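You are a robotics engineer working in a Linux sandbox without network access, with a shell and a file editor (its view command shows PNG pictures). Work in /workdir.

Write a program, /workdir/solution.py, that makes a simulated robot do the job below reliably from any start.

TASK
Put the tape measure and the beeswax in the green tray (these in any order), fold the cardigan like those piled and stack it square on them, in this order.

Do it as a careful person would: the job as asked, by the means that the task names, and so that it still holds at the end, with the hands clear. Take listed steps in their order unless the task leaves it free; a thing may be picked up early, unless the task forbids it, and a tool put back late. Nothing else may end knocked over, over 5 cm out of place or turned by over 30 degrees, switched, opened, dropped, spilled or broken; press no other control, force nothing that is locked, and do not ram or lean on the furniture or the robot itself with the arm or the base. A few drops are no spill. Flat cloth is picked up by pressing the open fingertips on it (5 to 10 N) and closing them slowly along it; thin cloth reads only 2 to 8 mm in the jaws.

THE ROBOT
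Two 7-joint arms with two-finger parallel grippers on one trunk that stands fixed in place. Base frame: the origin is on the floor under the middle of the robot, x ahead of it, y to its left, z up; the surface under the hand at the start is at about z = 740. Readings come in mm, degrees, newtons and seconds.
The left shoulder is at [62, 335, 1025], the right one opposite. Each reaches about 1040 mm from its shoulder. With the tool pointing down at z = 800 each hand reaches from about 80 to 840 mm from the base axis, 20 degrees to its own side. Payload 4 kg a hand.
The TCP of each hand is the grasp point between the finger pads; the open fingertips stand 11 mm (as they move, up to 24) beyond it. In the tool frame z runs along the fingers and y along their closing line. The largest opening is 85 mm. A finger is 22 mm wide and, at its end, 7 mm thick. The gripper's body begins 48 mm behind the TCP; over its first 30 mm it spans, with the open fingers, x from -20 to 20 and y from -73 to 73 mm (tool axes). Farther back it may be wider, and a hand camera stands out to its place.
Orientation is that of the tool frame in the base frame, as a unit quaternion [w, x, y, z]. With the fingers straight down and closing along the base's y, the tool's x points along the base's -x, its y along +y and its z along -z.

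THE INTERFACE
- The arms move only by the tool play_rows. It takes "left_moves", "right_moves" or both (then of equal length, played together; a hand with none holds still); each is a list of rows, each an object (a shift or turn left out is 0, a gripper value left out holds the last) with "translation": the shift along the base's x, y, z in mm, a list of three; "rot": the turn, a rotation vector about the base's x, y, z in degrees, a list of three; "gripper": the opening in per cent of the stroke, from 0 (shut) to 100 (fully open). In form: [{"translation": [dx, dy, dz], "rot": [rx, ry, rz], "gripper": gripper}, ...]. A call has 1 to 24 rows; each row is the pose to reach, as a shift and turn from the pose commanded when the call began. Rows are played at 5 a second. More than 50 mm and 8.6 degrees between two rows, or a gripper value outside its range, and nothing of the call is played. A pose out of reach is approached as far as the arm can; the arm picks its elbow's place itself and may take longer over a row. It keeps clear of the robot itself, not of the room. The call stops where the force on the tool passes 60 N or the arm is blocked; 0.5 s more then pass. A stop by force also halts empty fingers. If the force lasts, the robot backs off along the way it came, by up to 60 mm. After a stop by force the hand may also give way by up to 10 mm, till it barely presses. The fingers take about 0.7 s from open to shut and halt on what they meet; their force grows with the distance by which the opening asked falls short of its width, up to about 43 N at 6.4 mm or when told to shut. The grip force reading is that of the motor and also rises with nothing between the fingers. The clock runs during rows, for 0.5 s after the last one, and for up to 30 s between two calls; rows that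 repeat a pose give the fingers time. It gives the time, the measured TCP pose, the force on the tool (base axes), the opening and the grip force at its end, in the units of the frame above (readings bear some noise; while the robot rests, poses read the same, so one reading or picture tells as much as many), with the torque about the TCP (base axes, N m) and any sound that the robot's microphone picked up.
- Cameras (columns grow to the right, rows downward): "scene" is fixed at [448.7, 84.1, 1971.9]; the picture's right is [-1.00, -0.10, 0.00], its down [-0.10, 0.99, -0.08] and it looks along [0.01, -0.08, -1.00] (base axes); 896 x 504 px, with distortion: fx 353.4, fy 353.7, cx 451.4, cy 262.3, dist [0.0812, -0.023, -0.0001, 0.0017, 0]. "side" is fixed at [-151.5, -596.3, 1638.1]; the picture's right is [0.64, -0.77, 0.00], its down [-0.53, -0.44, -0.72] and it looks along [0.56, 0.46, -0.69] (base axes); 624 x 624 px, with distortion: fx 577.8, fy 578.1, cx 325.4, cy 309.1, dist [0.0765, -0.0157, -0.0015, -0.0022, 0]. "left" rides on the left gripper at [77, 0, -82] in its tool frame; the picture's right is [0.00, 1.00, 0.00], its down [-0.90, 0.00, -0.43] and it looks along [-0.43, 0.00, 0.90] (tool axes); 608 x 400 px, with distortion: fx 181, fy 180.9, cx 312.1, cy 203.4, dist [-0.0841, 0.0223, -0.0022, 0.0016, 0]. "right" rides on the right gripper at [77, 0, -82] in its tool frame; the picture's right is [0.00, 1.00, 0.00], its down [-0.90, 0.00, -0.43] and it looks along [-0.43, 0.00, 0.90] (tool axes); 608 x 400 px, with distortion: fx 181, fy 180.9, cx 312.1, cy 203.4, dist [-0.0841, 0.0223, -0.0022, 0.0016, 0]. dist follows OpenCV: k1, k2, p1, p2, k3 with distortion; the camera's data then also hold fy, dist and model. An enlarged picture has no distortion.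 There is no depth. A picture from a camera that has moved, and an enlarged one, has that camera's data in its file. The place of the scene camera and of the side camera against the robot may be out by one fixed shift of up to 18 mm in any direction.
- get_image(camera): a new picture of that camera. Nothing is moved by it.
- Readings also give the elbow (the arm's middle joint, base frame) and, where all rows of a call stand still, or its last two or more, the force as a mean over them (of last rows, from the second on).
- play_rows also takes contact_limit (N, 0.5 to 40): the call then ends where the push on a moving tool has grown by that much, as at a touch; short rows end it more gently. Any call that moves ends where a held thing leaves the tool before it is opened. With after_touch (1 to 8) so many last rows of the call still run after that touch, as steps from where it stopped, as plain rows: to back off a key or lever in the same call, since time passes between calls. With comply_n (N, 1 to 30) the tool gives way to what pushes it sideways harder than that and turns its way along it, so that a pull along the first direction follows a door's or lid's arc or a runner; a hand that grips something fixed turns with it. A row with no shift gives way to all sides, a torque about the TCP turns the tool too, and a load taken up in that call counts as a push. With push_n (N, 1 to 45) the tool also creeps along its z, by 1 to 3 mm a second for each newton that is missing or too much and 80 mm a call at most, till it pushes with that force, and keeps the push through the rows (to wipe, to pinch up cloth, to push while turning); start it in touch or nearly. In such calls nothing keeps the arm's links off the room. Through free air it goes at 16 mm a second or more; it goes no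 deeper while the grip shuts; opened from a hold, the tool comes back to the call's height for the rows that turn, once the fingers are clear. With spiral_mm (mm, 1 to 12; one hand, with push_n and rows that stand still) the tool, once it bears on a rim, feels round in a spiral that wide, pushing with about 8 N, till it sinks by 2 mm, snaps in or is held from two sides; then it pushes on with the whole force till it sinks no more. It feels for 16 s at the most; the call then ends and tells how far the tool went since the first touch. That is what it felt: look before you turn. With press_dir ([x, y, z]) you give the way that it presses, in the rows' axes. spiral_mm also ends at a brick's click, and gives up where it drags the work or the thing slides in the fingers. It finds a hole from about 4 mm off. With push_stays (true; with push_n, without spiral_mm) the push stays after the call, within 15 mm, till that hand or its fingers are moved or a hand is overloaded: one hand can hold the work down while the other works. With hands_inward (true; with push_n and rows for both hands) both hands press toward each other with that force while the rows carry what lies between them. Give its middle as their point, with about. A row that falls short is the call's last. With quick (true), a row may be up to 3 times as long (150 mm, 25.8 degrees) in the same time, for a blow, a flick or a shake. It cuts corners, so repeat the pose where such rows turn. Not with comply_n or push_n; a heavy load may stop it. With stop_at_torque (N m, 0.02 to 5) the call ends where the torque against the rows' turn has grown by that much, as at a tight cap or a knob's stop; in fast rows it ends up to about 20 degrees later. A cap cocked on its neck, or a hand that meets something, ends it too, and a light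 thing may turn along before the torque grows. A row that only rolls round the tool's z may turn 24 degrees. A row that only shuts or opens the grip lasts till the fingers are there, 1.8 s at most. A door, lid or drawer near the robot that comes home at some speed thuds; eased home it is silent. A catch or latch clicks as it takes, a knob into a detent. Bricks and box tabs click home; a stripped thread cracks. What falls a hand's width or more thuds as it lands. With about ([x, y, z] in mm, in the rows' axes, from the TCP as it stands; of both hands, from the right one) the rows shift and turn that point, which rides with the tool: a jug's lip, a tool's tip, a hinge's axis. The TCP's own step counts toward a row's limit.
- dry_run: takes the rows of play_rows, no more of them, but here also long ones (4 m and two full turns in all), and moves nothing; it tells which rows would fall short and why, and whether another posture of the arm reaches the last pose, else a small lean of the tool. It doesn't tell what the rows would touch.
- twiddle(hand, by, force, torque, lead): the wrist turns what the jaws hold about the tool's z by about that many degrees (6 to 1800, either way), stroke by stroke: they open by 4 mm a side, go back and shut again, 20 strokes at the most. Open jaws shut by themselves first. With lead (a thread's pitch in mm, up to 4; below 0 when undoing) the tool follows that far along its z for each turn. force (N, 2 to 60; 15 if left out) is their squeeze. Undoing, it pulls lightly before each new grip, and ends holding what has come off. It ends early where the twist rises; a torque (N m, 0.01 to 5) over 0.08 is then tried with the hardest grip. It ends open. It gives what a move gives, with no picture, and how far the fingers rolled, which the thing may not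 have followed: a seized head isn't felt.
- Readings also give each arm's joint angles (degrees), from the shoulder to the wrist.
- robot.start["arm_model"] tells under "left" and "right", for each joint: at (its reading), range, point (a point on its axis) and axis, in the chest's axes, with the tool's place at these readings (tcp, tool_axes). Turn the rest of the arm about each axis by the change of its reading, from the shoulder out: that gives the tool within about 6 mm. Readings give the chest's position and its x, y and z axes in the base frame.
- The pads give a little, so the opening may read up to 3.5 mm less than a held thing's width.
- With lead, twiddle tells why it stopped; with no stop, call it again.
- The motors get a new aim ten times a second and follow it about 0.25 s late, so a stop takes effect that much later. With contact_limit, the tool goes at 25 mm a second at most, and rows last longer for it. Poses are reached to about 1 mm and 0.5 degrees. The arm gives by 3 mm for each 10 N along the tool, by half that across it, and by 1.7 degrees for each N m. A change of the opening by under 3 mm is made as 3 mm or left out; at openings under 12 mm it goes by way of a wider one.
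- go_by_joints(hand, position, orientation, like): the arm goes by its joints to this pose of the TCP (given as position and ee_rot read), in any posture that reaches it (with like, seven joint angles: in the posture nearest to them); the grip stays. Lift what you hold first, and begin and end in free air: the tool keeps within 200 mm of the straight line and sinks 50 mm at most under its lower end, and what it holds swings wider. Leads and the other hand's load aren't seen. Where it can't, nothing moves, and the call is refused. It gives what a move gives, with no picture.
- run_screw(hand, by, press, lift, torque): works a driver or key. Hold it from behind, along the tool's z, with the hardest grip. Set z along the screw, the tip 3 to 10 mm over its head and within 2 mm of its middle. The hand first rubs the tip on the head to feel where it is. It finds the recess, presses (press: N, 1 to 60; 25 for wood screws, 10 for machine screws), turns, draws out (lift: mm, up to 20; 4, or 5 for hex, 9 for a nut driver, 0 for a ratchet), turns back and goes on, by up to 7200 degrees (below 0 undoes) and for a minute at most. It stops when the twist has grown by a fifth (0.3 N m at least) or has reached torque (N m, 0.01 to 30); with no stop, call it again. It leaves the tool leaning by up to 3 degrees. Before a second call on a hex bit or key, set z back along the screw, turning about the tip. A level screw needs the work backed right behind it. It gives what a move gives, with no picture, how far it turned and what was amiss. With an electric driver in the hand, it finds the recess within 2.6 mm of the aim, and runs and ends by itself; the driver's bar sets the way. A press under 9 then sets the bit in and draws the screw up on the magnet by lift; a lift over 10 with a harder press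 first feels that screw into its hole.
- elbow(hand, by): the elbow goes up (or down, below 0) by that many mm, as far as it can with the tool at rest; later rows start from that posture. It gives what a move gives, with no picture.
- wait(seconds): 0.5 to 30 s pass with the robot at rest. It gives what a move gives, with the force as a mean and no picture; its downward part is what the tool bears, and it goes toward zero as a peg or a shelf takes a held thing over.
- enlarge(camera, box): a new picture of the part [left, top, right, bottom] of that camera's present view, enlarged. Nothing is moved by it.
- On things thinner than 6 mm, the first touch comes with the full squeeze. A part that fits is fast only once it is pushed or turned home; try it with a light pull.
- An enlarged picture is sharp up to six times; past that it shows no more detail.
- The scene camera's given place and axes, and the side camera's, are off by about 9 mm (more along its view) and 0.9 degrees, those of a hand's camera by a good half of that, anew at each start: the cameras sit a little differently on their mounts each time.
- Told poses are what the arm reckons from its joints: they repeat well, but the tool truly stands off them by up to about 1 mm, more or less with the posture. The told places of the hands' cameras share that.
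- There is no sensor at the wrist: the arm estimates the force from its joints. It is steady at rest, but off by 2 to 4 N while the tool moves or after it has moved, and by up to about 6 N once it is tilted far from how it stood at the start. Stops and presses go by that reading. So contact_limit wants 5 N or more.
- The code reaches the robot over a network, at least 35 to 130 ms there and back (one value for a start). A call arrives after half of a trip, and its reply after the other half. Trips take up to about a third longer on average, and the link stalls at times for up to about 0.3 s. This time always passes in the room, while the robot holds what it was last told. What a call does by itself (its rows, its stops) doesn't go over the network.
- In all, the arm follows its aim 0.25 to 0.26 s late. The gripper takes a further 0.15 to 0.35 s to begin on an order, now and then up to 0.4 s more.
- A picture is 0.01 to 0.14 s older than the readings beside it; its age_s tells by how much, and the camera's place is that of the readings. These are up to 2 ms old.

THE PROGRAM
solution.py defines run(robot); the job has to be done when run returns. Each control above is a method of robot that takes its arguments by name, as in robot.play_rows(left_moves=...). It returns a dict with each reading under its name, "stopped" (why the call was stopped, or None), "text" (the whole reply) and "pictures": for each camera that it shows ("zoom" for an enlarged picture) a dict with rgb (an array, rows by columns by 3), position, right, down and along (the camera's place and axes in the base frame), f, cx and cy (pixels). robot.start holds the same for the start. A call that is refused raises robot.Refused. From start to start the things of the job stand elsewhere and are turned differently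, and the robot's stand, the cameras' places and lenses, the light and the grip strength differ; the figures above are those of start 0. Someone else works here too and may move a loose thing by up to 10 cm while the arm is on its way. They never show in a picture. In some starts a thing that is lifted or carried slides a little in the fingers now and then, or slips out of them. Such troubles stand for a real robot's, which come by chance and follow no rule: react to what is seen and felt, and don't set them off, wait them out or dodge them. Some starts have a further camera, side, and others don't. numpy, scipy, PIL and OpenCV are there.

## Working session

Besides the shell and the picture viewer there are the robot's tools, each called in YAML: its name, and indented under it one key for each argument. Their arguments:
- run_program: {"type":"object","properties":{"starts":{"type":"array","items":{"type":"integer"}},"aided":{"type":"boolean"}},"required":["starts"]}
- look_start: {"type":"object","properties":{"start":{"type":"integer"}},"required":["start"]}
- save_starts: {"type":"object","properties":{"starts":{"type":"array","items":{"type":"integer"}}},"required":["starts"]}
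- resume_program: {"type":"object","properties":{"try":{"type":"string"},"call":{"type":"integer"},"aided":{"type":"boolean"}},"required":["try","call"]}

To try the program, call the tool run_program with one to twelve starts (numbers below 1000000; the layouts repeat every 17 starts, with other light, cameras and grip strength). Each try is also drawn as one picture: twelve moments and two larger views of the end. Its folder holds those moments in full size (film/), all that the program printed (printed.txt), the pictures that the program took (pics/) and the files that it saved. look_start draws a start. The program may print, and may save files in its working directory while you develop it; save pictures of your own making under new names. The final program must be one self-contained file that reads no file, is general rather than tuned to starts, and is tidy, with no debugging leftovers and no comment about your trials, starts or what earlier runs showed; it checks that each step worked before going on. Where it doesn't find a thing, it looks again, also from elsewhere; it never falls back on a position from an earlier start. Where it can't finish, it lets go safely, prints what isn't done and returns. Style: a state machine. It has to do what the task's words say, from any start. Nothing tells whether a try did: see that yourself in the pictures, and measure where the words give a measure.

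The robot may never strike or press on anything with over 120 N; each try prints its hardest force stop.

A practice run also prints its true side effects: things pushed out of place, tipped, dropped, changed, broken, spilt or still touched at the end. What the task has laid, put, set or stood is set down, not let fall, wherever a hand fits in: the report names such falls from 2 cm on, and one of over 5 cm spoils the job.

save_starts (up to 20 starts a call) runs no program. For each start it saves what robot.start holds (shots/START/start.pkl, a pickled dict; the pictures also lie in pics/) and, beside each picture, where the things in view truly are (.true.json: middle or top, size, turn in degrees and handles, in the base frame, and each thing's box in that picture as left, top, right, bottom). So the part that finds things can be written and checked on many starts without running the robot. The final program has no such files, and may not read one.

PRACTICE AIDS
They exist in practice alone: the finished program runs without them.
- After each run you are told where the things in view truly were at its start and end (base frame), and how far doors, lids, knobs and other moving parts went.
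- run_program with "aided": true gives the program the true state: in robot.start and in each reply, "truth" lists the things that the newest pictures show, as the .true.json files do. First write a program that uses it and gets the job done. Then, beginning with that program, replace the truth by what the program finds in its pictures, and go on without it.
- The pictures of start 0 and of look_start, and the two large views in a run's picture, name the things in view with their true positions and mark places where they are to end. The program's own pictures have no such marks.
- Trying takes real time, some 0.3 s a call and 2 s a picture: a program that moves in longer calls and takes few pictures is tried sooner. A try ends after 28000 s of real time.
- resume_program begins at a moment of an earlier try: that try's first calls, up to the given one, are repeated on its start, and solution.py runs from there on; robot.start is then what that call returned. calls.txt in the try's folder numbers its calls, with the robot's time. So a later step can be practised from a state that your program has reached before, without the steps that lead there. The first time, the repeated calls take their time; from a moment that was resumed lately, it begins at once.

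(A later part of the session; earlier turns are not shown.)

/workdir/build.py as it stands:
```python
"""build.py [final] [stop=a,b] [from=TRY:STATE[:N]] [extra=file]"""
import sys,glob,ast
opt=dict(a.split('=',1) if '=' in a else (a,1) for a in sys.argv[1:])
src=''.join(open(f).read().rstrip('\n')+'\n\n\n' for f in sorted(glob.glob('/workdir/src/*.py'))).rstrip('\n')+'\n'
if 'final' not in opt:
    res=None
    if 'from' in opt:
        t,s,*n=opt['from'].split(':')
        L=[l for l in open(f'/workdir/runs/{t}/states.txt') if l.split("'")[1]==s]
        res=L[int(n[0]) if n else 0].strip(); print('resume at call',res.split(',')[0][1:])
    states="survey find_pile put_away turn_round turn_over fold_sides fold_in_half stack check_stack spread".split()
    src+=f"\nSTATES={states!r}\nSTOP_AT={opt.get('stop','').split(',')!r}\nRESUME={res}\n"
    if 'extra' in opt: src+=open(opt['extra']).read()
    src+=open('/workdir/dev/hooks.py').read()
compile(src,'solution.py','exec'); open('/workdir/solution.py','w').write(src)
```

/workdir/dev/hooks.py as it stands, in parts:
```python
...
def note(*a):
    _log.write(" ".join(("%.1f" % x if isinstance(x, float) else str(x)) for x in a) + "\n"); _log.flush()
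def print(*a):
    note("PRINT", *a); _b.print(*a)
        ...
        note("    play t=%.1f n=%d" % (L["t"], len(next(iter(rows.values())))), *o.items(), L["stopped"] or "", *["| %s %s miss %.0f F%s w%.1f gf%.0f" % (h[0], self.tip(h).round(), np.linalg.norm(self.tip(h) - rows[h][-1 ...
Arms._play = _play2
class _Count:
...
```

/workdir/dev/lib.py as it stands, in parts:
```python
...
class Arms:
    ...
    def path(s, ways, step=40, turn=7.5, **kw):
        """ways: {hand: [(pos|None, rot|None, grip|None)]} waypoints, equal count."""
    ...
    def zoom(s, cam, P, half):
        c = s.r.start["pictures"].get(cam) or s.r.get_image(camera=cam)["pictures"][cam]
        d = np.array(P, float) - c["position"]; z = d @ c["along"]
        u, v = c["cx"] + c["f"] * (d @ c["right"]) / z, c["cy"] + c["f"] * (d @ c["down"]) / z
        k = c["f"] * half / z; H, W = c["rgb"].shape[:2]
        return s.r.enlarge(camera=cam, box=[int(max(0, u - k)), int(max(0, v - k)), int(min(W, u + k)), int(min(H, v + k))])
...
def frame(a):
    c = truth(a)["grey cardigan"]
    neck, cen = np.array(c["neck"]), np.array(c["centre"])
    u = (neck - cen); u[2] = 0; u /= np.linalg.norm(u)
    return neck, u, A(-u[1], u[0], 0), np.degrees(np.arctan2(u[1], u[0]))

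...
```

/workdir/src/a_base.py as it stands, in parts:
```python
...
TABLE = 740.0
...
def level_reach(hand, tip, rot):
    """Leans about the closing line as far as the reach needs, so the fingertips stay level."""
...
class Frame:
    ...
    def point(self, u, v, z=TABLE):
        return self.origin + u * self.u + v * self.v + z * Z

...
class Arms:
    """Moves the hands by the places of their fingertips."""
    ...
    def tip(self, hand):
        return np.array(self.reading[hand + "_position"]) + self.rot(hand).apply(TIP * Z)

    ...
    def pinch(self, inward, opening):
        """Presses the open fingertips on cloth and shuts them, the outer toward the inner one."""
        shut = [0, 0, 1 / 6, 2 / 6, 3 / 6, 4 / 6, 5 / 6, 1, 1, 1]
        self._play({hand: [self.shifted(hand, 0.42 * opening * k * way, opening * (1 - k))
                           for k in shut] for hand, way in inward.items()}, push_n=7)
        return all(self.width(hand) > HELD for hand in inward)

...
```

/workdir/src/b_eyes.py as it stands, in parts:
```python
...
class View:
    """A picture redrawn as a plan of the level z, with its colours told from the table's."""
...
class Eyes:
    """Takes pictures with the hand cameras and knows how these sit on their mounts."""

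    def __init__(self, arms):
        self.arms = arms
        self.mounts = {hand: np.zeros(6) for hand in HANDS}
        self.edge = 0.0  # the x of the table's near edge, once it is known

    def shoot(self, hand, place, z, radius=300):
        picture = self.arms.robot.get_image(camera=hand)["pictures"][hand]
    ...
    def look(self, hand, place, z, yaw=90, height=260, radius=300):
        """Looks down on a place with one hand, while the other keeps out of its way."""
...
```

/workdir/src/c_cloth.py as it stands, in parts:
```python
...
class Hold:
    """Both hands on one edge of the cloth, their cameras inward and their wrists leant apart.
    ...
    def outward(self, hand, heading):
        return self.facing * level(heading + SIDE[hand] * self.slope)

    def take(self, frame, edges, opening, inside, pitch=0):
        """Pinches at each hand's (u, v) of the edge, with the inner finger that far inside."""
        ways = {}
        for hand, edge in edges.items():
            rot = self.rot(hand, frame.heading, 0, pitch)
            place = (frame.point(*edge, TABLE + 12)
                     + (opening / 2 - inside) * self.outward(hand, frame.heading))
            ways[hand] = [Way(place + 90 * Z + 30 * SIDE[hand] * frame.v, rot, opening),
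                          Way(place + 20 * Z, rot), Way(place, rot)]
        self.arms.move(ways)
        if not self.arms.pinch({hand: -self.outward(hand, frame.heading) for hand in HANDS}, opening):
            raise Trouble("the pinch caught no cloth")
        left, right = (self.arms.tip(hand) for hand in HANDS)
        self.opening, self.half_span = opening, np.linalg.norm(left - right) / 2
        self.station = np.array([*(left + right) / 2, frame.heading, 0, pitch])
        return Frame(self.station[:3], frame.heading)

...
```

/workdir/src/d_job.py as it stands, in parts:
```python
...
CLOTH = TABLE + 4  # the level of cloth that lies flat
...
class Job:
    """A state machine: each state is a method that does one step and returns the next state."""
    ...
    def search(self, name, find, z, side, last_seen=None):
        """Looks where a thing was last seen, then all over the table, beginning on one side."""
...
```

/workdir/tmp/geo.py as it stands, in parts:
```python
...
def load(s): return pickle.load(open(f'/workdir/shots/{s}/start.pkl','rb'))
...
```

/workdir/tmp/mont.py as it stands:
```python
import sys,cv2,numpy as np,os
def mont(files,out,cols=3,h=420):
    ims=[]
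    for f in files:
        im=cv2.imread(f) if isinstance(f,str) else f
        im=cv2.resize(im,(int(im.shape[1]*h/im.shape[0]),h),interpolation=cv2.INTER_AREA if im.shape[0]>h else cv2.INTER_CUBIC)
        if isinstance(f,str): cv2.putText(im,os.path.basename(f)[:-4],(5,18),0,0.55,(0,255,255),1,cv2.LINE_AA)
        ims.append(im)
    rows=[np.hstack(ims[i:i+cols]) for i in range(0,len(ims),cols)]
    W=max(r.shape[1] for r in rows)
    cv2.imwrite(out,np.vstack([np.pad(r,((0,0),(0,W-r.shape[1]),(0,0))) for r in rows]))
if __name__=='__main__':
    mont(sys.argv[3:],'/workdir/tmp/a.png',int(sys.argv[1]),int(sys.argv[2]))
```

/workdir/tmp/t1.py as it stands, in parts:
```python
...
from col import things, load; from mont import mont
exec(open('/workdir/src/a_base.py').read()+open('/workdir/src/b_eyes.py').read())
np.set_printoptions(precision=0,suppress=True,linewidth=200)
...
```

View /workdir/tmp/a.png

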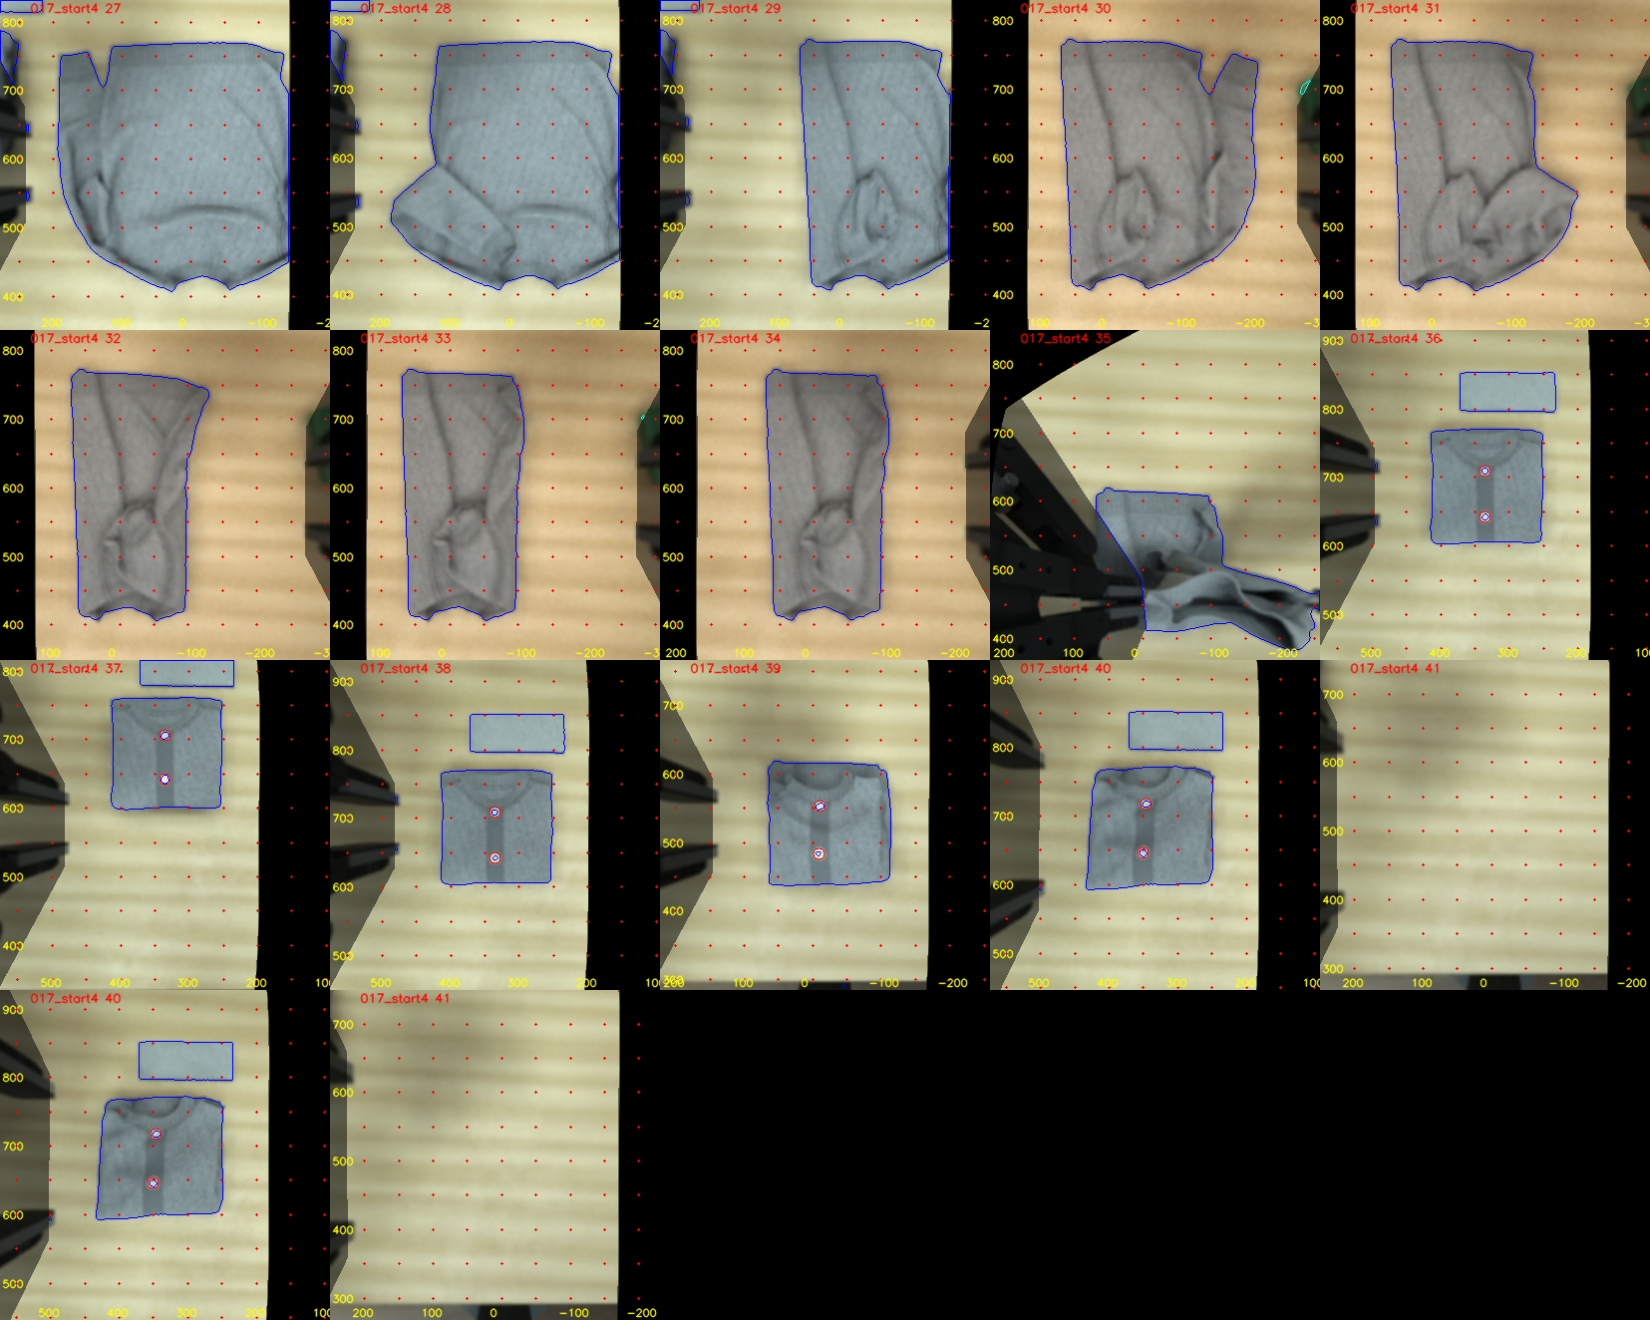

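View /workdir/runs/017_start4/film.png

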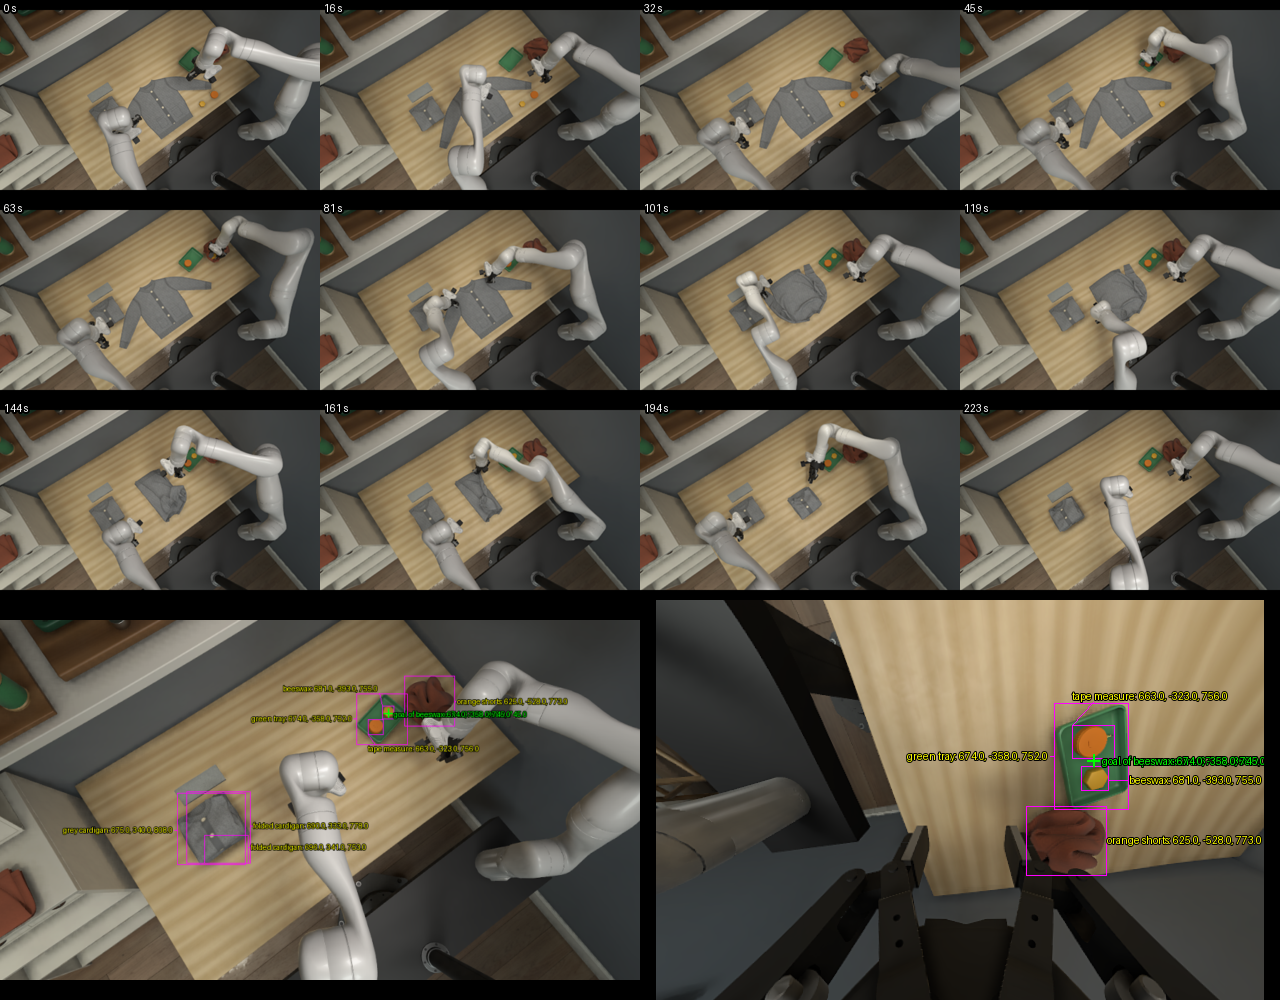

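```bash
cd /workdir; sed -n '/STATE turn_over/,$p' runs/017_start2/log.txt | cut -c1-150 | grep -v "w85\|w25.[0-9] gf0$" | head -42; python3 tmp/vw.py 017_start2:turn 017_start2:27,28,29,30,31,32,33,34,35,36 h=300 c=6 r=260
```

```text
STATE turn_over call 63 t 71.9 real 104
    play t=75.2 n=9  | r [612.   3. 981.] miss 1 F[-1. -1.  2.] w52.8 gf0
  view v25_turn_over right [611.3  60.8   0. ] 744.0
    play t=76.3 n=2  | r [ 612.  -48. 1000.] miss 1 F[ 1. -2.  3.] w52.8 gf0
  view v26_turn_over right [612.3  10.2   0. ] 744.0
  view v27_turn_over left [612.3 110.2   0. ] 744.0
    play t=82.9 n=12  | l [756. 205. 752.] miss 1 F[-1.  0.  1.] w38.5 gf0 | r [774. -66. 751.] miss 2 F[-0.  1.  5.] w38.1 gf0
    play t=85.5 n=10 ('push_n', 7)  | l [746. 196. 748.] miss 6 F[-1. -0.  6.] w2.9 gf38 | r [761. -58. 747.] miss 5 F[ 1. -6.  6.] w0.0 gf26
PRINT turn_over: the pinch caught no cloth
    play t=86.3 n=1  | l [746. 196. 748.] miss 0 F[-1. -0.  6.] w2.9 gf38
    play t=87.0 n=1 ('contact_limit', 8)  | l [746. 196. 748.] miss 3 F[-2.  0.  9.] w2.9 gf38
    play t=88.8 n=1  | l [746. 196. 748.] miss 0 F[-1. -1.  2.] w24.9 gf0 | r [761. -58. 748.] miss 0 F[ 1. -4.  6.] w22.0 gf0
    play t=90.8 n=3  | l [744. 194. 871.] miss 9 F[-1. -1.  1.] w24.9 gf0 | r [760. -58. 877.] miss 3 F[ 1. -3.  3.] w22.0 gf0
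STATE turn_over call 75 t 90.8 real 200
    play t=93.3 n=9  | r [611.   4. 981.] miss 1 F[ 2. -2.  0.] w22.0 gf0 | l [449. 401. 960.] miss 1 F[ 2. -1.  1.] w24.9 gf0
  view v28_turn_over right [611.3  60.8   0. ] 744.0
    play t=94.4 n=2  | r [ 613.  -45. 1000.] miss 1 F[-1.  0.  0.] w22.0 gf0
  view v29_turn_over right [613.2  11.9   0. ] 744.0
    play t=97.2 n=7  | l [ 614.  169. 1000.] miss 1 F[-2. -0.  1.] w24.9 gf0 | r [ 451. -228.  961.] miss 1 F[ 1. -1.  2.] w22.0 gf0
  view v30_turn_over left [613.2 111.9   0. ] 744.0
    play t=100.9 n=11  | l [745. 205. 753.] miss 1 F[-1. -0.  0.] w37.6 gf0 | r [765. -65. 752.] miss 1 F[ 1. -1.  3.] w38.1 gf0
    play t=103.5 n=10 ('push_n', 7)  | l [734. 195. 748.] miss 7 F[-1.  1.  6.] w3.3 gf37 | r [752. -57. 747.] miss 5 F[ 2. -2.  7.] w2.0 gf36
    play t=106.2 n=7  | l [675. 191. 945.] miss 6 F[-1.  0.  1.] w3.3 gf37 | r [690. -61. 946.] miss 4 F[ 0. -4.  3.] w2.0 gf35
    play t=109.2 n=8  | l [ 804.  173. 1079.] miss 1 F[-1. -0.  1.] w2.9 gf37 | r [ 803.  -81. 1079.] miss 0 F[-1. -1.  4.] w2.0 gf35
    play t=113.5 n=19  | l [464. 172. 754.] miss 0 F[-0. -1.  2.] w2.9 gf36 | r [463. -81. 754.] miss 1 F[ 0. -2.  4.] w2.0 gf36
    play t=115.1 n=1  | l [465. 173. 754.] miss 1 F[-0. -1.  2.] w20.9 gf0 | r [464. -81. 754.] miss 1 F[ 0. -2.  4.] w20.9 gf0
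    play t=116.4 n=3  | l [435. 208. 831.] miss 1 F[-2. -1.  1.] w20.9 gf0 | r [ 435. -117.  832.] miss 1 F[-2. -1.  4.] w20.9 gf0
STATE fold_sides call 88 t 116.4 real 400
    play t=119.4 n=7  | l [597. 152. 999.] miss 1 F[-2. -2.  1.] w20.9 gf0 | r [ 450. -244.  960.] miss 0 F[ 1. -0.  2.] w20.9 gf0
  view v31_fold_sides left [596.8  95.7 740. ] 744.0
    play t=122.5 n=8  | l [748. 236. 749.] miss 1 F[-0.  0.  1.] w34.1 gf0
    play t=125.1 n=10 ('push_n', 7)  | l [736. 236. 745.] miss 4 F[ 0. -2.  7.] w2.4 gf40
    play t=128.1 n=12  | l [501.  68. 751.] miss 6 F[1. 0. 4.] w2.4 gf40
STATE fold_sides call 95 t 130.8 real 499
  view v32_fold_sides left [618.5  77.5 740. ] 744.0
    play t=135.3 n=7  | l [736. 179. 747.] miss 1 F[-1.  0.  1.] w34.3 gf0
    play t=137.9 n=10 ('push_n', 7)  | l [724. 179. 745.] miss 3 F[ 1. -2.  7.] w2.9 gf40
    play t=140.8 n=11  | l [502.  67. 753.] miss 4 F[ 1. -1.  2.] w2.9 gf40
    play t=142.0 n=1  | l [502.  68. 752.] miss 1 F[ 1. -1.  1.] w24.9 gf0
    play t=143.3 n=3  | l [442.  63. 822.] miss 1 F[ 0. -1.  1.] w24.9 gf0
STATE fold_sides call 102 t 143.3 real 573
    play t=145.6 n=8  | l [ 620.  136. 1000.] miss 2 F[-1. -2.  0.] w24.9 gf0
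```

View /workdir/tmp/a.png

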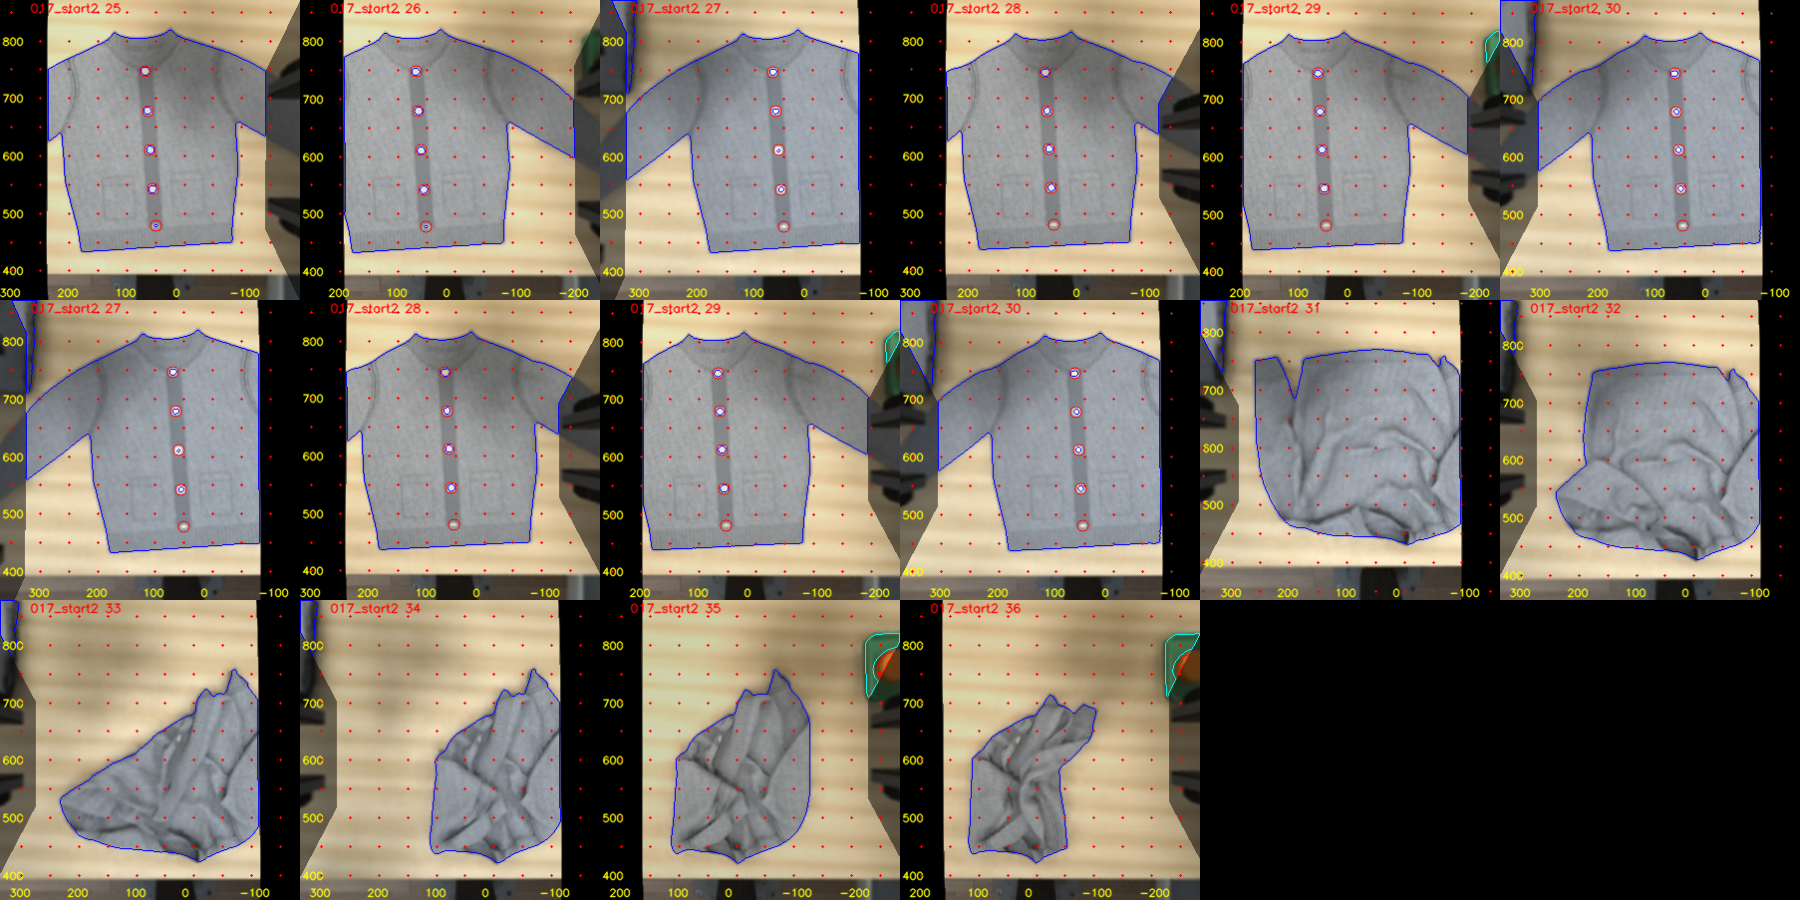

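```bash
cd /workdir; python3 - <<'E'
p='/workdir/src/c_cloth.py'; s=open(p).read()
s=s.replace('''            rot = self.rot(hand, frame.heading, 0, pitch)
            place = (frame.point(*edge, TABLE + 12)
                     + (opening / 2 - inside) * self.outward(hand, frame.heading))
''','''            place = (frame.point(*edge, TABLE + 12)
                     + (opening / 2 - inside) * self.outward(hand, frame.heading))
            rot = level_reach(hand, place, self.rot(hand, frame.heading, 0, pitch))
''')
open(p,'w').write(s)
E
cat > dev/flip.py <<'E'

def _skip(self):
    self.loose = []
    self.tray = self.search("tray", View.tray, TABLE + 24, -1)
    return self.turn_over
Job.put_away = _skip
def _after(self):
    self.eyes.look("left", self.frame.point(180, -30), CLOTH, height=330)
Job.fold_sides = _after
E
cat > dev/snap.py <<'E'

_go = Hold.go
def _go2(self, frame, stations, step=30):
    try: _go(self, frame, stations, step)
    finally:
        r = self.arms.robot; cam = "side" if "side" in r.start["pictures"] else "scene"
        c = r.start["pictures"].get(cam)
        if c is not None:
            d = self.station[:3] - [0, 0, 0.3 * (self.station[2] - TABLE)] - c["position"]; z = d @ c["along"]
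            u, v = c["cx"] + c["f"] * (d @ c["right"]) / z, c["cy"] + c["f"] * (d @ c["down"]) / z
            k = c["f"] * 260 / z; H, W = c["rgb"].shape[:2]
            r.enlarge(camera=cam, box=[int(max(0, u - k)), int(max(0, v - k)), int(min(W, u + k)), int(min(H, v + k))])
Hold.go = _go2
E
python3 - <<'E'
p='/workdir/build.py'; s=open(p).read()
s=s.replace("src+=open(opt['extra']).read()","src+=''.join(open(f'/workdir/dev/{f}.py').read() for f in opt['extra'].split(','))")
open(p,'w').write(s)
import sys; sys.path.insert(0,'/workdir/tmp')
from geo import load
print([s for s in range(34) if 'side' in load(s)['pictures']])
E
python3 build.py extra=flip,snap
```

```text
[0, 1, 2, 3, 4, 5, 6, 7, 8, 9, 10, 11, 12, 13, 14, 15, 16, 17, 18, 19, 20, 21, 22, 23, 24, 25, 26, 27, 28, 29, 30, 31, 32, 33]
```

run_program:
  starts: [2,6,10,11]

```text
start 2: the program ran to its end; ended at 100 s after 71 calls; force stops 0; side effects: none; picture: runs/018_start2/film.png
truly, at the start (base frame, mm): tape measure middle [485.0, -254.0, 751.0], turned -30.0 degrees; green tray top [758.0, -299.0, 745.0], turned 3.0 degrees; beeswax middle [473.0, -162.0, 750.0], turned 96.0 degrees; grey cardigan middle [624.0, 60.0, 742.0], its own corners (two of the hem, then the upper outer ends) [[499.0, 405.0, 746.0], [547.0, -299.0, 746.0], [776.0, -95.0, 741.0], [754.0, 233.0, 741.0]], the middle of its top edge [807.0, 72.0, 742.0], 100% lying open
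truly, at the end (base frame, mm): tape measure middle [485.0, -254.0, 751.0], turned -30.0 degrees; green tray top [758.0, -299.0, 745.0], turned 3.0 degrees; beeswax middle [473.0, -162.0, 750.0], turned 96.0 degrees; grey cardigan middle [624.0, 59.0, 743.0], its own corners (two of the hem, then the upper outer ends) [[511.0, 404.0, 746.0], [554.0, -299.0, 746.0], [763.0, -83.0, 741.0], [732.0, 214.0, 743.0]], the middle of its top edge [801.0, 71.0, 742.0], 100% lying open; folded cardigan middle [790.0, 384.0, 778.0], turned -89.0 degrees; folded cardigan middle [795.0, 392.0, 753.0], turned -91.0 degrees; green tray middle [758.0, -299.0, 752.0], turned 3.0 degrees; small neck band middle [950.0, 348.0, 742.0], its own corners [[915.0, 268.0, 741.0], [981.0, 268.0, 741.0], [984.0, 269.0, 742.0], [918.0, 268.0, 743.0]], 56% lying open; orange shorts middle [725.0, -494.0, 782.0], its own corners (two of the hem, then the upper outer ends) [[677.0, -467.0, 741.0], [712.0, -551.0, 741.0], [763.0, -519.0, 744.0], [762.0, -469.0, 741.0]], the middle of its top edge [799.0, -475.0, 742.0], 19% lying open
turn_over: the pinch caught no cloth
turn_over: the pinch caught no cloth
turn_over: the pinch caught no cloth
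turn_over: the pinch caught no cloth
Not done: the cardigan is not folded.
Not done: the cardigan is not stacked square on the pile.

start 6: the program ran to its end; ended at 58 s after 41 calls; force stops 0; side effects: none; picture: runs/018_start6/film.png
truly, at the start (base frame, mm): tape measure middle [460.0, -409.0, 751.0], turned 83.0 degrees; green tray top [765.0, -447.0, 745.0], turned -1.0 degrees; beeswax middle [479.0, -309.0, 750.0], turned 96.0 degrees; grey cardigan middle [624.0, -90.0, 742.0], its own corners (two of the hem, then the upper outer ends) [[493.0, 253.0, 746.0], [554.0, -451.0, 746.0], [779.0, -242.0, 741.0], [751.0, 86.0, 741.0]], the middle of its top edge [807.0, -74.0, 742.0], 100% lying open
truly, at the end (base frame, mm): tape measure middle [460.0, -409.0, 751.0], turned 83.0 degrees; green tray top [765.0, -447.0, 745.0], turned -1.0 degrees; beeswax middle [479.0, -309.0, 750.0], turned 96.0 degrees; grey cardigan middle [605.0, -105.0, 745.0], its own corners (two of the hem, then the upper outer ends) [[738.0, 53.0, 747.0], [746.0, -249.0, 746.0], [472.0, -255.0, 756.0], [482.0, 40.0, 766.0]], the middle of its top edge [421.0, -105.0, 742.0], 84% lying open; orange shorts middle [725.0, -644.0, 782.0], its own corners (two of the hem, then the upper outer ends) [[677.0, -617.0, 741.0], [712.0, -701.0, 741.0], [763.0, -669.0, 744.0], [762.0, -619.0, 741.0]], the middle of its top edge [799.0, -625.0, 742.0], 19% lying open; green tray middle [765.0, -447.0, 752.0], turned -1.0 degrees
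Not done: the cardigan is not folded.
Not done: the cardigan is not stacked square on the pile.

start 10: the program ran to its end; ended at 11 s after 12 calls; force stops 0; side effects: none; picture: runs/018_start10/film.png
truly, at the start (base frame, mm): tape measure middle [316.0, -454.0, 751.0], turned -130.0 degrees; green tray top [632.0, -516.0, 745.0], turned 9.0 degrees; beeswax middle [313.0, -378.0, 750.0], turned 88.0 degrees; grey cardigan middle [474.0, -140.0, 742.0], its own corners (two of the hem, then the upper outer ends) [[389.0, 217.0, 746.0], [357.0, -488.0, 746.0], [608.0, -310.0, 741.0], [623.0, 18.0, 741.0]], the middle of its top edge [657.0, -148.0, 742.0], 100% lying open; folded cardigan middle [640.0, 184.0, 778.0], turned -89.0 degrees; folded cardigan middle [646.0, 192.0, 753.0], turned -91.0 degrees; green tray middle [632.0, -516.0, 752.0], turned 9.0 degrees
truly, at the end (base frame, mm): tape measure middle [316.0, -454.0, 751.0], turned -130.0 degrees; green tray top [632.0, -516.0, 745.0], turned 9.0 degrees; beeswax middle [313.0, -378.0, 750.0], turned 88.0 degrees; grey cardigan middle [474.0, -140.0, 742.0], its own corners (two of the hem, then the upper outer ends) [[389.0, 217.0, 746.0], [357.0, -488.0, 746.0], [608.0, -310.0, 741.0], [623.0, 18.0, 741.0]], the middle of its top edge [657.0, -148.0, 742.0], 100% lying open; folded cardigan middle [640.0, 184.0, 778.0], turned -89.0 degrees; folded cardigan middle [646.0, 192.0, 753.0], turned -91.0 degrees; green tray middle [632.0, -516.0, 752.0], turned 9.0 degrees
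survey: the right hand fell short of [550. -57. 980.]
survey: the right hand fell short of [550. -57. 980.]
survey: the right hand fell short of [550. -57. 980.]
survey: the right hand fell short of [550. -57. 980.]
Not done: the tape measure is not in the tray.
Not done: the beeswax is not in the tray.
Not done: the cardigan is not folded.
Not done: the cardigan is not stacked square on the pile.

start 11: the program ran to its end; ended at 53 s after 41 calls; force stops 0; side effects: none; picture: runs/018_start11/film.png
truly, at the start (base frame, mm): tape measure middle [409.0, -470.0, 751.0], turned 73.0 degrees; green tray top [739.0, -513.0, 745.0], turned 10.0 degrees; beeswax middle [453.0, -372.0, 750.0], turned 89.0 degrees; grey cardigan middle [574.0, -140.0, 742.0], its own corners (two of the hem, then the upper outer ends) [[478.0, 215.0, 746.0], [467.0, -491.0, 746.0], [713.0, -306.0, 741.0], [718.0, 22.0, 741.0]], the middle of its top edge [757.0, -143.0, 742.0], 100% lying open; folded cardigan middle [740.0, 184.0, 778.0], turned -89.0 degrees; folded cardigan middle [746.0, 192.0, 753.0], turned -91.0 degrees
truly, at the end (base frame, mm): tape measure middle [409.0, -470.0, 751.0], turned 73.0 degrees; green tray top [739.0, -513.0, 745.0], turned 10.0 degrees; beeswax middle [453.0, -372.0, 750.0], turned 89.0 degrees; grey cardigan middle [608.0, -163.0, 746.0], its own corners (two of the hem, then the upper outer ends) [[757.0, -7.0, 742.0], [742.0, -317.0, 745.0], [479.0, -309.0, 759.0], [473.0, -27.0, 764.0]], the middle of its top edge [422.0, -163.0, 742.0], 82% lying open; orange shorts middle [675.0, -694.0, 782.0], its own corners (two of the hem, then the upper outer ends) [[627.0, -667.0, 741.0], [662.0, -751.0, 741.0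], [713.0, -719.0, 744.0], [712.0, -669.0, 741.0]], the middle of its top edge [749.0, -675.0, 742.0], 19% lying open; green tray middle [739.0, -513.0, 752.0], turned 10.0 degrees
Not done: the cardigan is not folded.
Not done: the cardigan is not stacked square on the pile.
```

```bash
cd /workdir; head -8 runs/018_start10/log.txt | cut -c1-200; for s in 2 6 11; do grep -B1 push_n runs/018_start$s/log.txt | cut -c1-150; done; python3 - <<'E'
import sys,glob; sys.path.insert(0,'tmp')
from geo import *; from mont import mont
print({s:(load(s)['left_position'],load(s)['right_position']) for s in (0,2,10,11,14,27)})
fs=[]
for s in (6,11): fs+=sorted(glob.glob(f'runs/018_start{s}/pics/*zoom.png'))
mont(fs,'tmp/b.png',3,430)
E
python3 tmp/vw.py 018_start6:-1 018_start11:-1 018_start2:-1 h=430 c=3 r=260
```

```text
STATE survey call 0 t 0.0 real 0
    play t=2.2 n=13  | r [ 508. -242. 1039.] miss 199 F[-0. -0. -1.] w85.0 gf0 | l [410. 170. 974.] miss 175 F[0. 0. 1.] w85.0 gf0
PRINT survey: the right hand fell short of [550. -57. 980.]
    play t=3.0 n=1  | l [410. 170. 974.] miss 0 F[0. 0. 1.] w85.0 gf0 | r [ 508. -242. 1038.] miss 1 F[-0. -0. -1.] w85.0 gf0
    play t=3.9 n=1  | l [410. 170. 974.] miss 0 F[0. 0. 1.] w85.0 gf0 | r [ 508. -242. 1038.] miss 0 F[-0. -0. -1.] w85.0 gf0
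STATE survey call 3 t 3.9 real 5
    play t=4.7 n=7  | r [ 508. -243. 1037.] miss 199 F[-0. -0. -1.] w85.0 gf0 | l [415. 195. 972.] miss 149 F[-0.  0.  1.] w85.0 gf0
PRINT survey: the right hand fell short of [550. -57. 980.]
    play t=37.5 n=12  | l [754. 208. 751.] miss 1 F[-1. -0.  2.] w38.5 gf0 | r [775. -63. 752.] miss 0 F[-1. -2.  3.] w38.1 gf0
    play t=40.1 n=10 ('push_n', 7)  | l [743. 198. 747.] miss 6 F[1. 1. 7.] w2.0 gf33 | r [761. -56. 748.] miss 5 F[ 0. -3.  5.] w0.0 gf24
--
    play t=55.2 n=11  | l [746. 205. 752.] miss 1 F[-1. -0.  2.] w38.1 gf0 | r [765. -66. 752.] miss 1 F[-0. -1.  2.] w38.1 gf0
    play t=57.8 n=10 ('push_n', 7)  | l [735. 195. 748.] miss 6 F[-0.  0.  6.] w2.9 gf37 | r [751. -58. 747.] miss 6 F[ 1. -3.  6.] w0.0 gf18
--
    play t=73.8 n=11  | l [737. 204. 751.] miss 1 F[-1. -2.  0.] w38.1 gf0 | r [764. -66. 752.] miss 0 F[ 2. -1.  4.] w38.1 gf0
    play t=76.4 n=10 ('push_n', 7)  | l [727. 195. 748.] miss 6 F[1. 1. 7.] w2.9 gf40 | r [750. -59. 747.] miss 5 F[-1. -1.  6.] w0.0 gf29
--
    play t=92.2 n=11  | l [735. 202. 751.] miss 2 F[ 0. -1.  0.] w38.1 gf0 | r [760. -67. 753.] miss 1 F[ 0. -2.  2.] w38.1 gf0
    play t=94.8 n=10 ('push_n', 7)  | l [725. 192. 748.] miss 5 F[-0.  1.  7.] w2.9 gf39 | r [747. -59. 748.] miss 6 F[-0. -2.  6.] w0.0 gf24
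    play t=39.4 n=12  | l [751.  54. 752.] miss 1 F[-1. -0.  3.] w37.6 gf0 | r [ 774. -216.  752.] miss 1 F[ 3. -0.  0.] w37.6 gf0
    play t=42.0 n=10 ('push_n', 7)  | l [739.  44. 747.] miss 5 F[-0.  1.  6.] w2.8 gf34 | r [ 764. -207.  747.] miss 8 F[ 3. -3.  6.] w3.2 gf36
    play t=35.2 n=10  | l [718.  -7. 752.] miss 1 F[1. 2. 0.] w38.1 gf0 | r [ 712. -277.  751.] miss 1 F[ 0. -0.  0.] w38.1 gf0
    play t=37.8 n=10 ('push_n', 7)  | l [707. -16. 748.] miss 6 F[1. 3. 6.] w3.2 gf24 | r [ 701. -268.  747.] miss 6 F[ 1. -2.  7.] w3.2 gf24
{0: ([453.9, 71.0, 1056.8], [464.7, -282.1, 1077.0]), 2: ([416.4, 197.3, 1099.0], [441.7, -131.4, 1059.7]), 10: ([375.4, 24.8, 1007.7], [477.9, -383.4, 1106.8]), 11: ([536.0, 89.5, 1003.1], [444.0, -313.5, 1076.9]), 14: ([469.2, 274.7, 1046.2], [437.7, -141.7, 1091.4]), 27: ([454.6, 69.2, 1090.0], [550.4, -392.8, 1013.0])}
```

View /workdir/tmp/a.png

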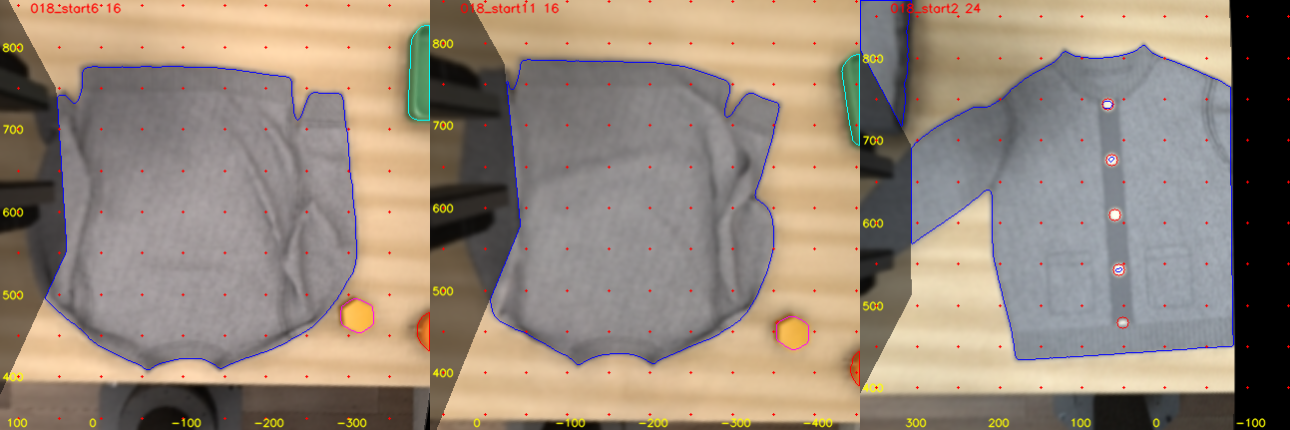

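View /workdir/tmp/b.png

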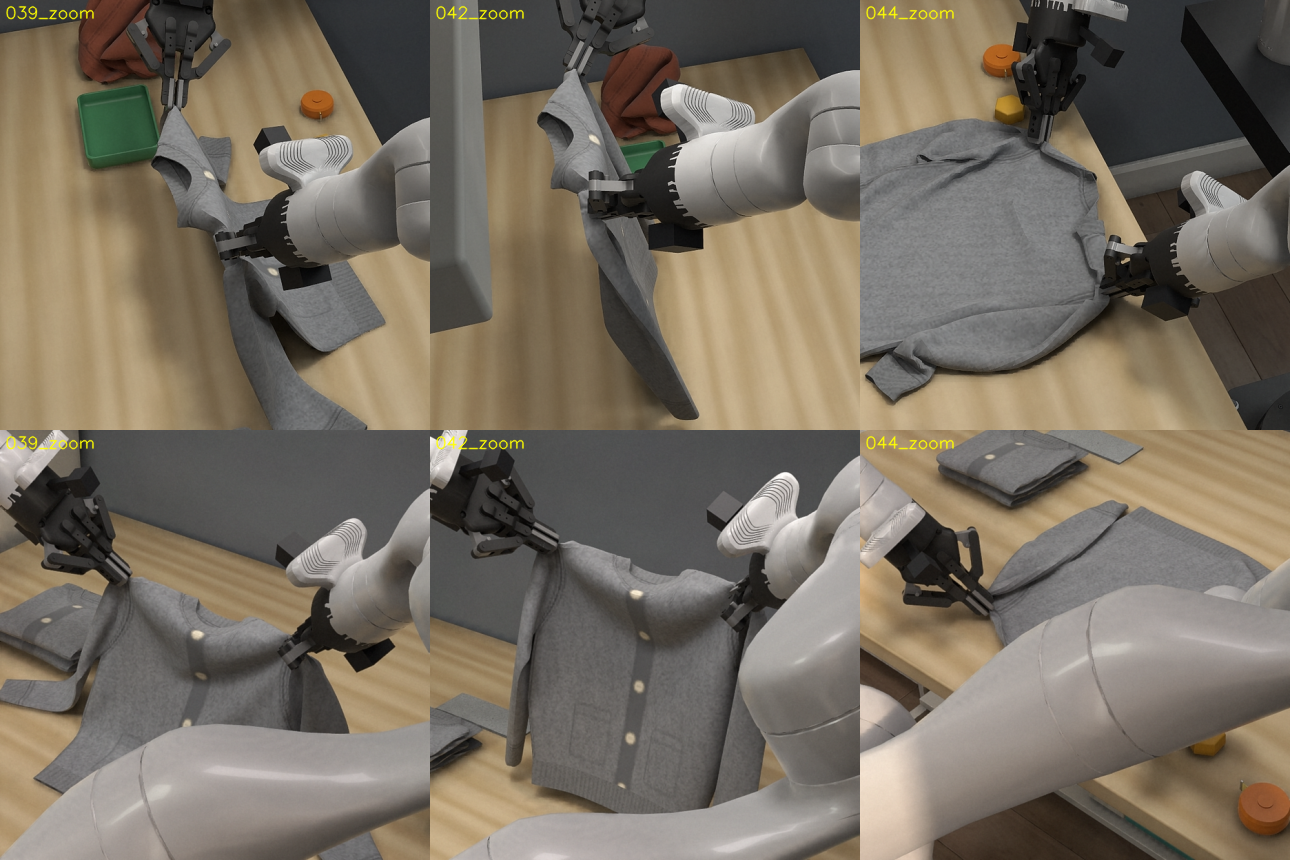

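```bash
cd /workdir; python3 - <<'E'
p='/workdir/dev/hooks.py'; s=open(p).read()
s=s.replace('''Arms._play = _play2''','''        if not L["stopped"] and "push_n" not in o and any(np.linalg.norm(self.tip(h) - rows[h][-1].tip) > 12 for h in rows):
            note("      TEXT", [l for l in L["text"].split("\\n") if "joint" in l or "elbow" in l or not l.startswith(("left_", "right_", "chest", "t:"))])
Arms._play = _play2''')
open(p,'w').write(s)
p='/workdir/src/a_base.py'; s=open(p).read()
s=s.replace('''        shut = [0, 0, 1 / 6, 2 / 6, 3 / 6, 4 / 6, 5 / 6, 1, 1, 1]
''','''        shut = [0, 0, 1 / 6, 2 / 6, 3 / 6, 4 / 6, 5 / 6, 1, 1, 1]
        idle = max(-self.rot(hand).apply(Z) @ self.reading[hand + "_wrist_force"] for hand in inward)
''').replace("push_n=7)","push_n=7.5 + float(np.clip(idle, 0, 6)))")
open(p,'w').write(s)
E
python3 build.py extra=flip,snap
```

```text
(no output)
```

run_program:
  starts: [2,10]

```text
start 2: the program ran to its end; ended at 60 s after 41 calls; force stops 0; side effects: none; picture: runs/019_start2/film.png
truly, at the start (base frame, mm): tape measure middle [485.0, -254.0, 751.0], turned -30.0 degrees; green tray top [758.0, -299.0, 745.0], turned 3.0 degrees; beeswax middle [473.0, -162.0, 750.0], turned 96.0 degrees; grey cardigan middle [624.0, 60.0, 742.0], its own corners (two of the hem, then the upper outer ends) [[499.0, 405.0, 746.0], [547.0, -299.0, 746.0], [776.0, -95.0, 741.0], [754.0, 233.0, 741.0]], the middle of its top edge [807.0, 72.0, 742.0], 100% lying open
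truly, at the end (base frame, mm): tape measure middle [485.0, -254.0, 751.0], turned -30.0 degrees; green tray top [758.0, -299.0, 745.0], turned 3.0 degrees; beeswax middle [473.0, -162.0, 750.0], turned 96.0 degrees; grey cardigan middle [610.0, 48.0, 746.0], its own corners (two of the hem, then the upper outer ends) [[760.0, 210.0, 746.0], [760.0, -100.0, 755.0], [484.0, -103.0, 759.0], [487.0, 184.0, 749.0]], the middle of its top edge [439.0, 39.0, 745.0], 83% lying open; orange shorts middle [725.0, -494.0, 782.0], its own corners (two of the hem, then the upper outer ends) [[677.0, -467.0, 741.0], [712.0, -551.0, 741.0], [763.0, -519.0, 744.0], [762.0, -469.0, 741.0]], the middle of its top edge [799.0, -475.0, 742.0], 19% lying open; green tray middle [758.0, -299.0, 752.0], turned 3.0 degrees
Not done: the cardigan is not folded.
Not done: the cardigan is not stacked square on the pile.

start 10: the program ran to its end; ended at 11 s after 12 calls; force stops 0; side effects: none; picture: runs/019_start10/film.png
truly, at the start (base frame, mm): tape measure middle [316.0, -454.0, 751.0], turned -130.0 degrees; green tray top [632.0, -516.0, 745.0], turned 9.0 degrees; beeswax middle [313.0, -378.0, 750.0], turned 88.0 degrees; grey cardigan middle [474.0, -140.0, 742.0], its own corners (two of the hem, then the upper outer ends) [[389.0, 217.0, 746.0], [357.0, -488.0, 746.0], [608.0, -310.0, 741.0], [623.0, 18.0, 741.0]], the middle of its top edge [657.0, -148.0, 742.0], 100% lying open; folded cardigan middle [640.0, 184.0, 778.0], turned -89.0 degrees; folded cardigan middle [646.0, 192.0, 753.0], turned -91.0 degrees; green tray middle [632.0, -516.0, 752.0], turned 9.0 degrees
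truly, at the end (base frame, mm): tape measure middle [316.0, -454.0, 751.0], turned -130.0 degrees; green tray top [632.0, -516.0, 745.0], turned 9.0 degrees; beeswax middle [313.0, -378.0, 750.0], turned 88.0 degrees; grey cardigan middle [474.0, -140.0, 742.0], its own corners (two of the hem, then the upper outer ends) [[389.0, 217.0, 746.0], [357.0, -488.0, 746.0], [608.0, -310.0, 741.0], [623.0, 18.0, 741.0]], the middle of its top edge [657.0, -148.0, 742.0], 100% lying open; folded cardigan middle [640.0, 184.0, 778.0], turned -89.0 degrees; folded cardigan middle [646.0, 192.0, 753.0], turned -91.0 degrees; green tray middle [632.0, -516.0, 752.0], turned 9.0 degrees
survey: the right hand fell short of [550. -57. 980.]
survey: the right hand fell short of [550. -57. 980.]
survey: the right hand fell short of [550. -57. 980.]
survey: the right hand fell short of [550. -57. 980.]
Not done: the tape measure is not in the tray.
Not done: the beeswax is not in the tray.
Not done: the cardigan is not folded.
Not done: the cardigan is not stacked square on the pile.
```

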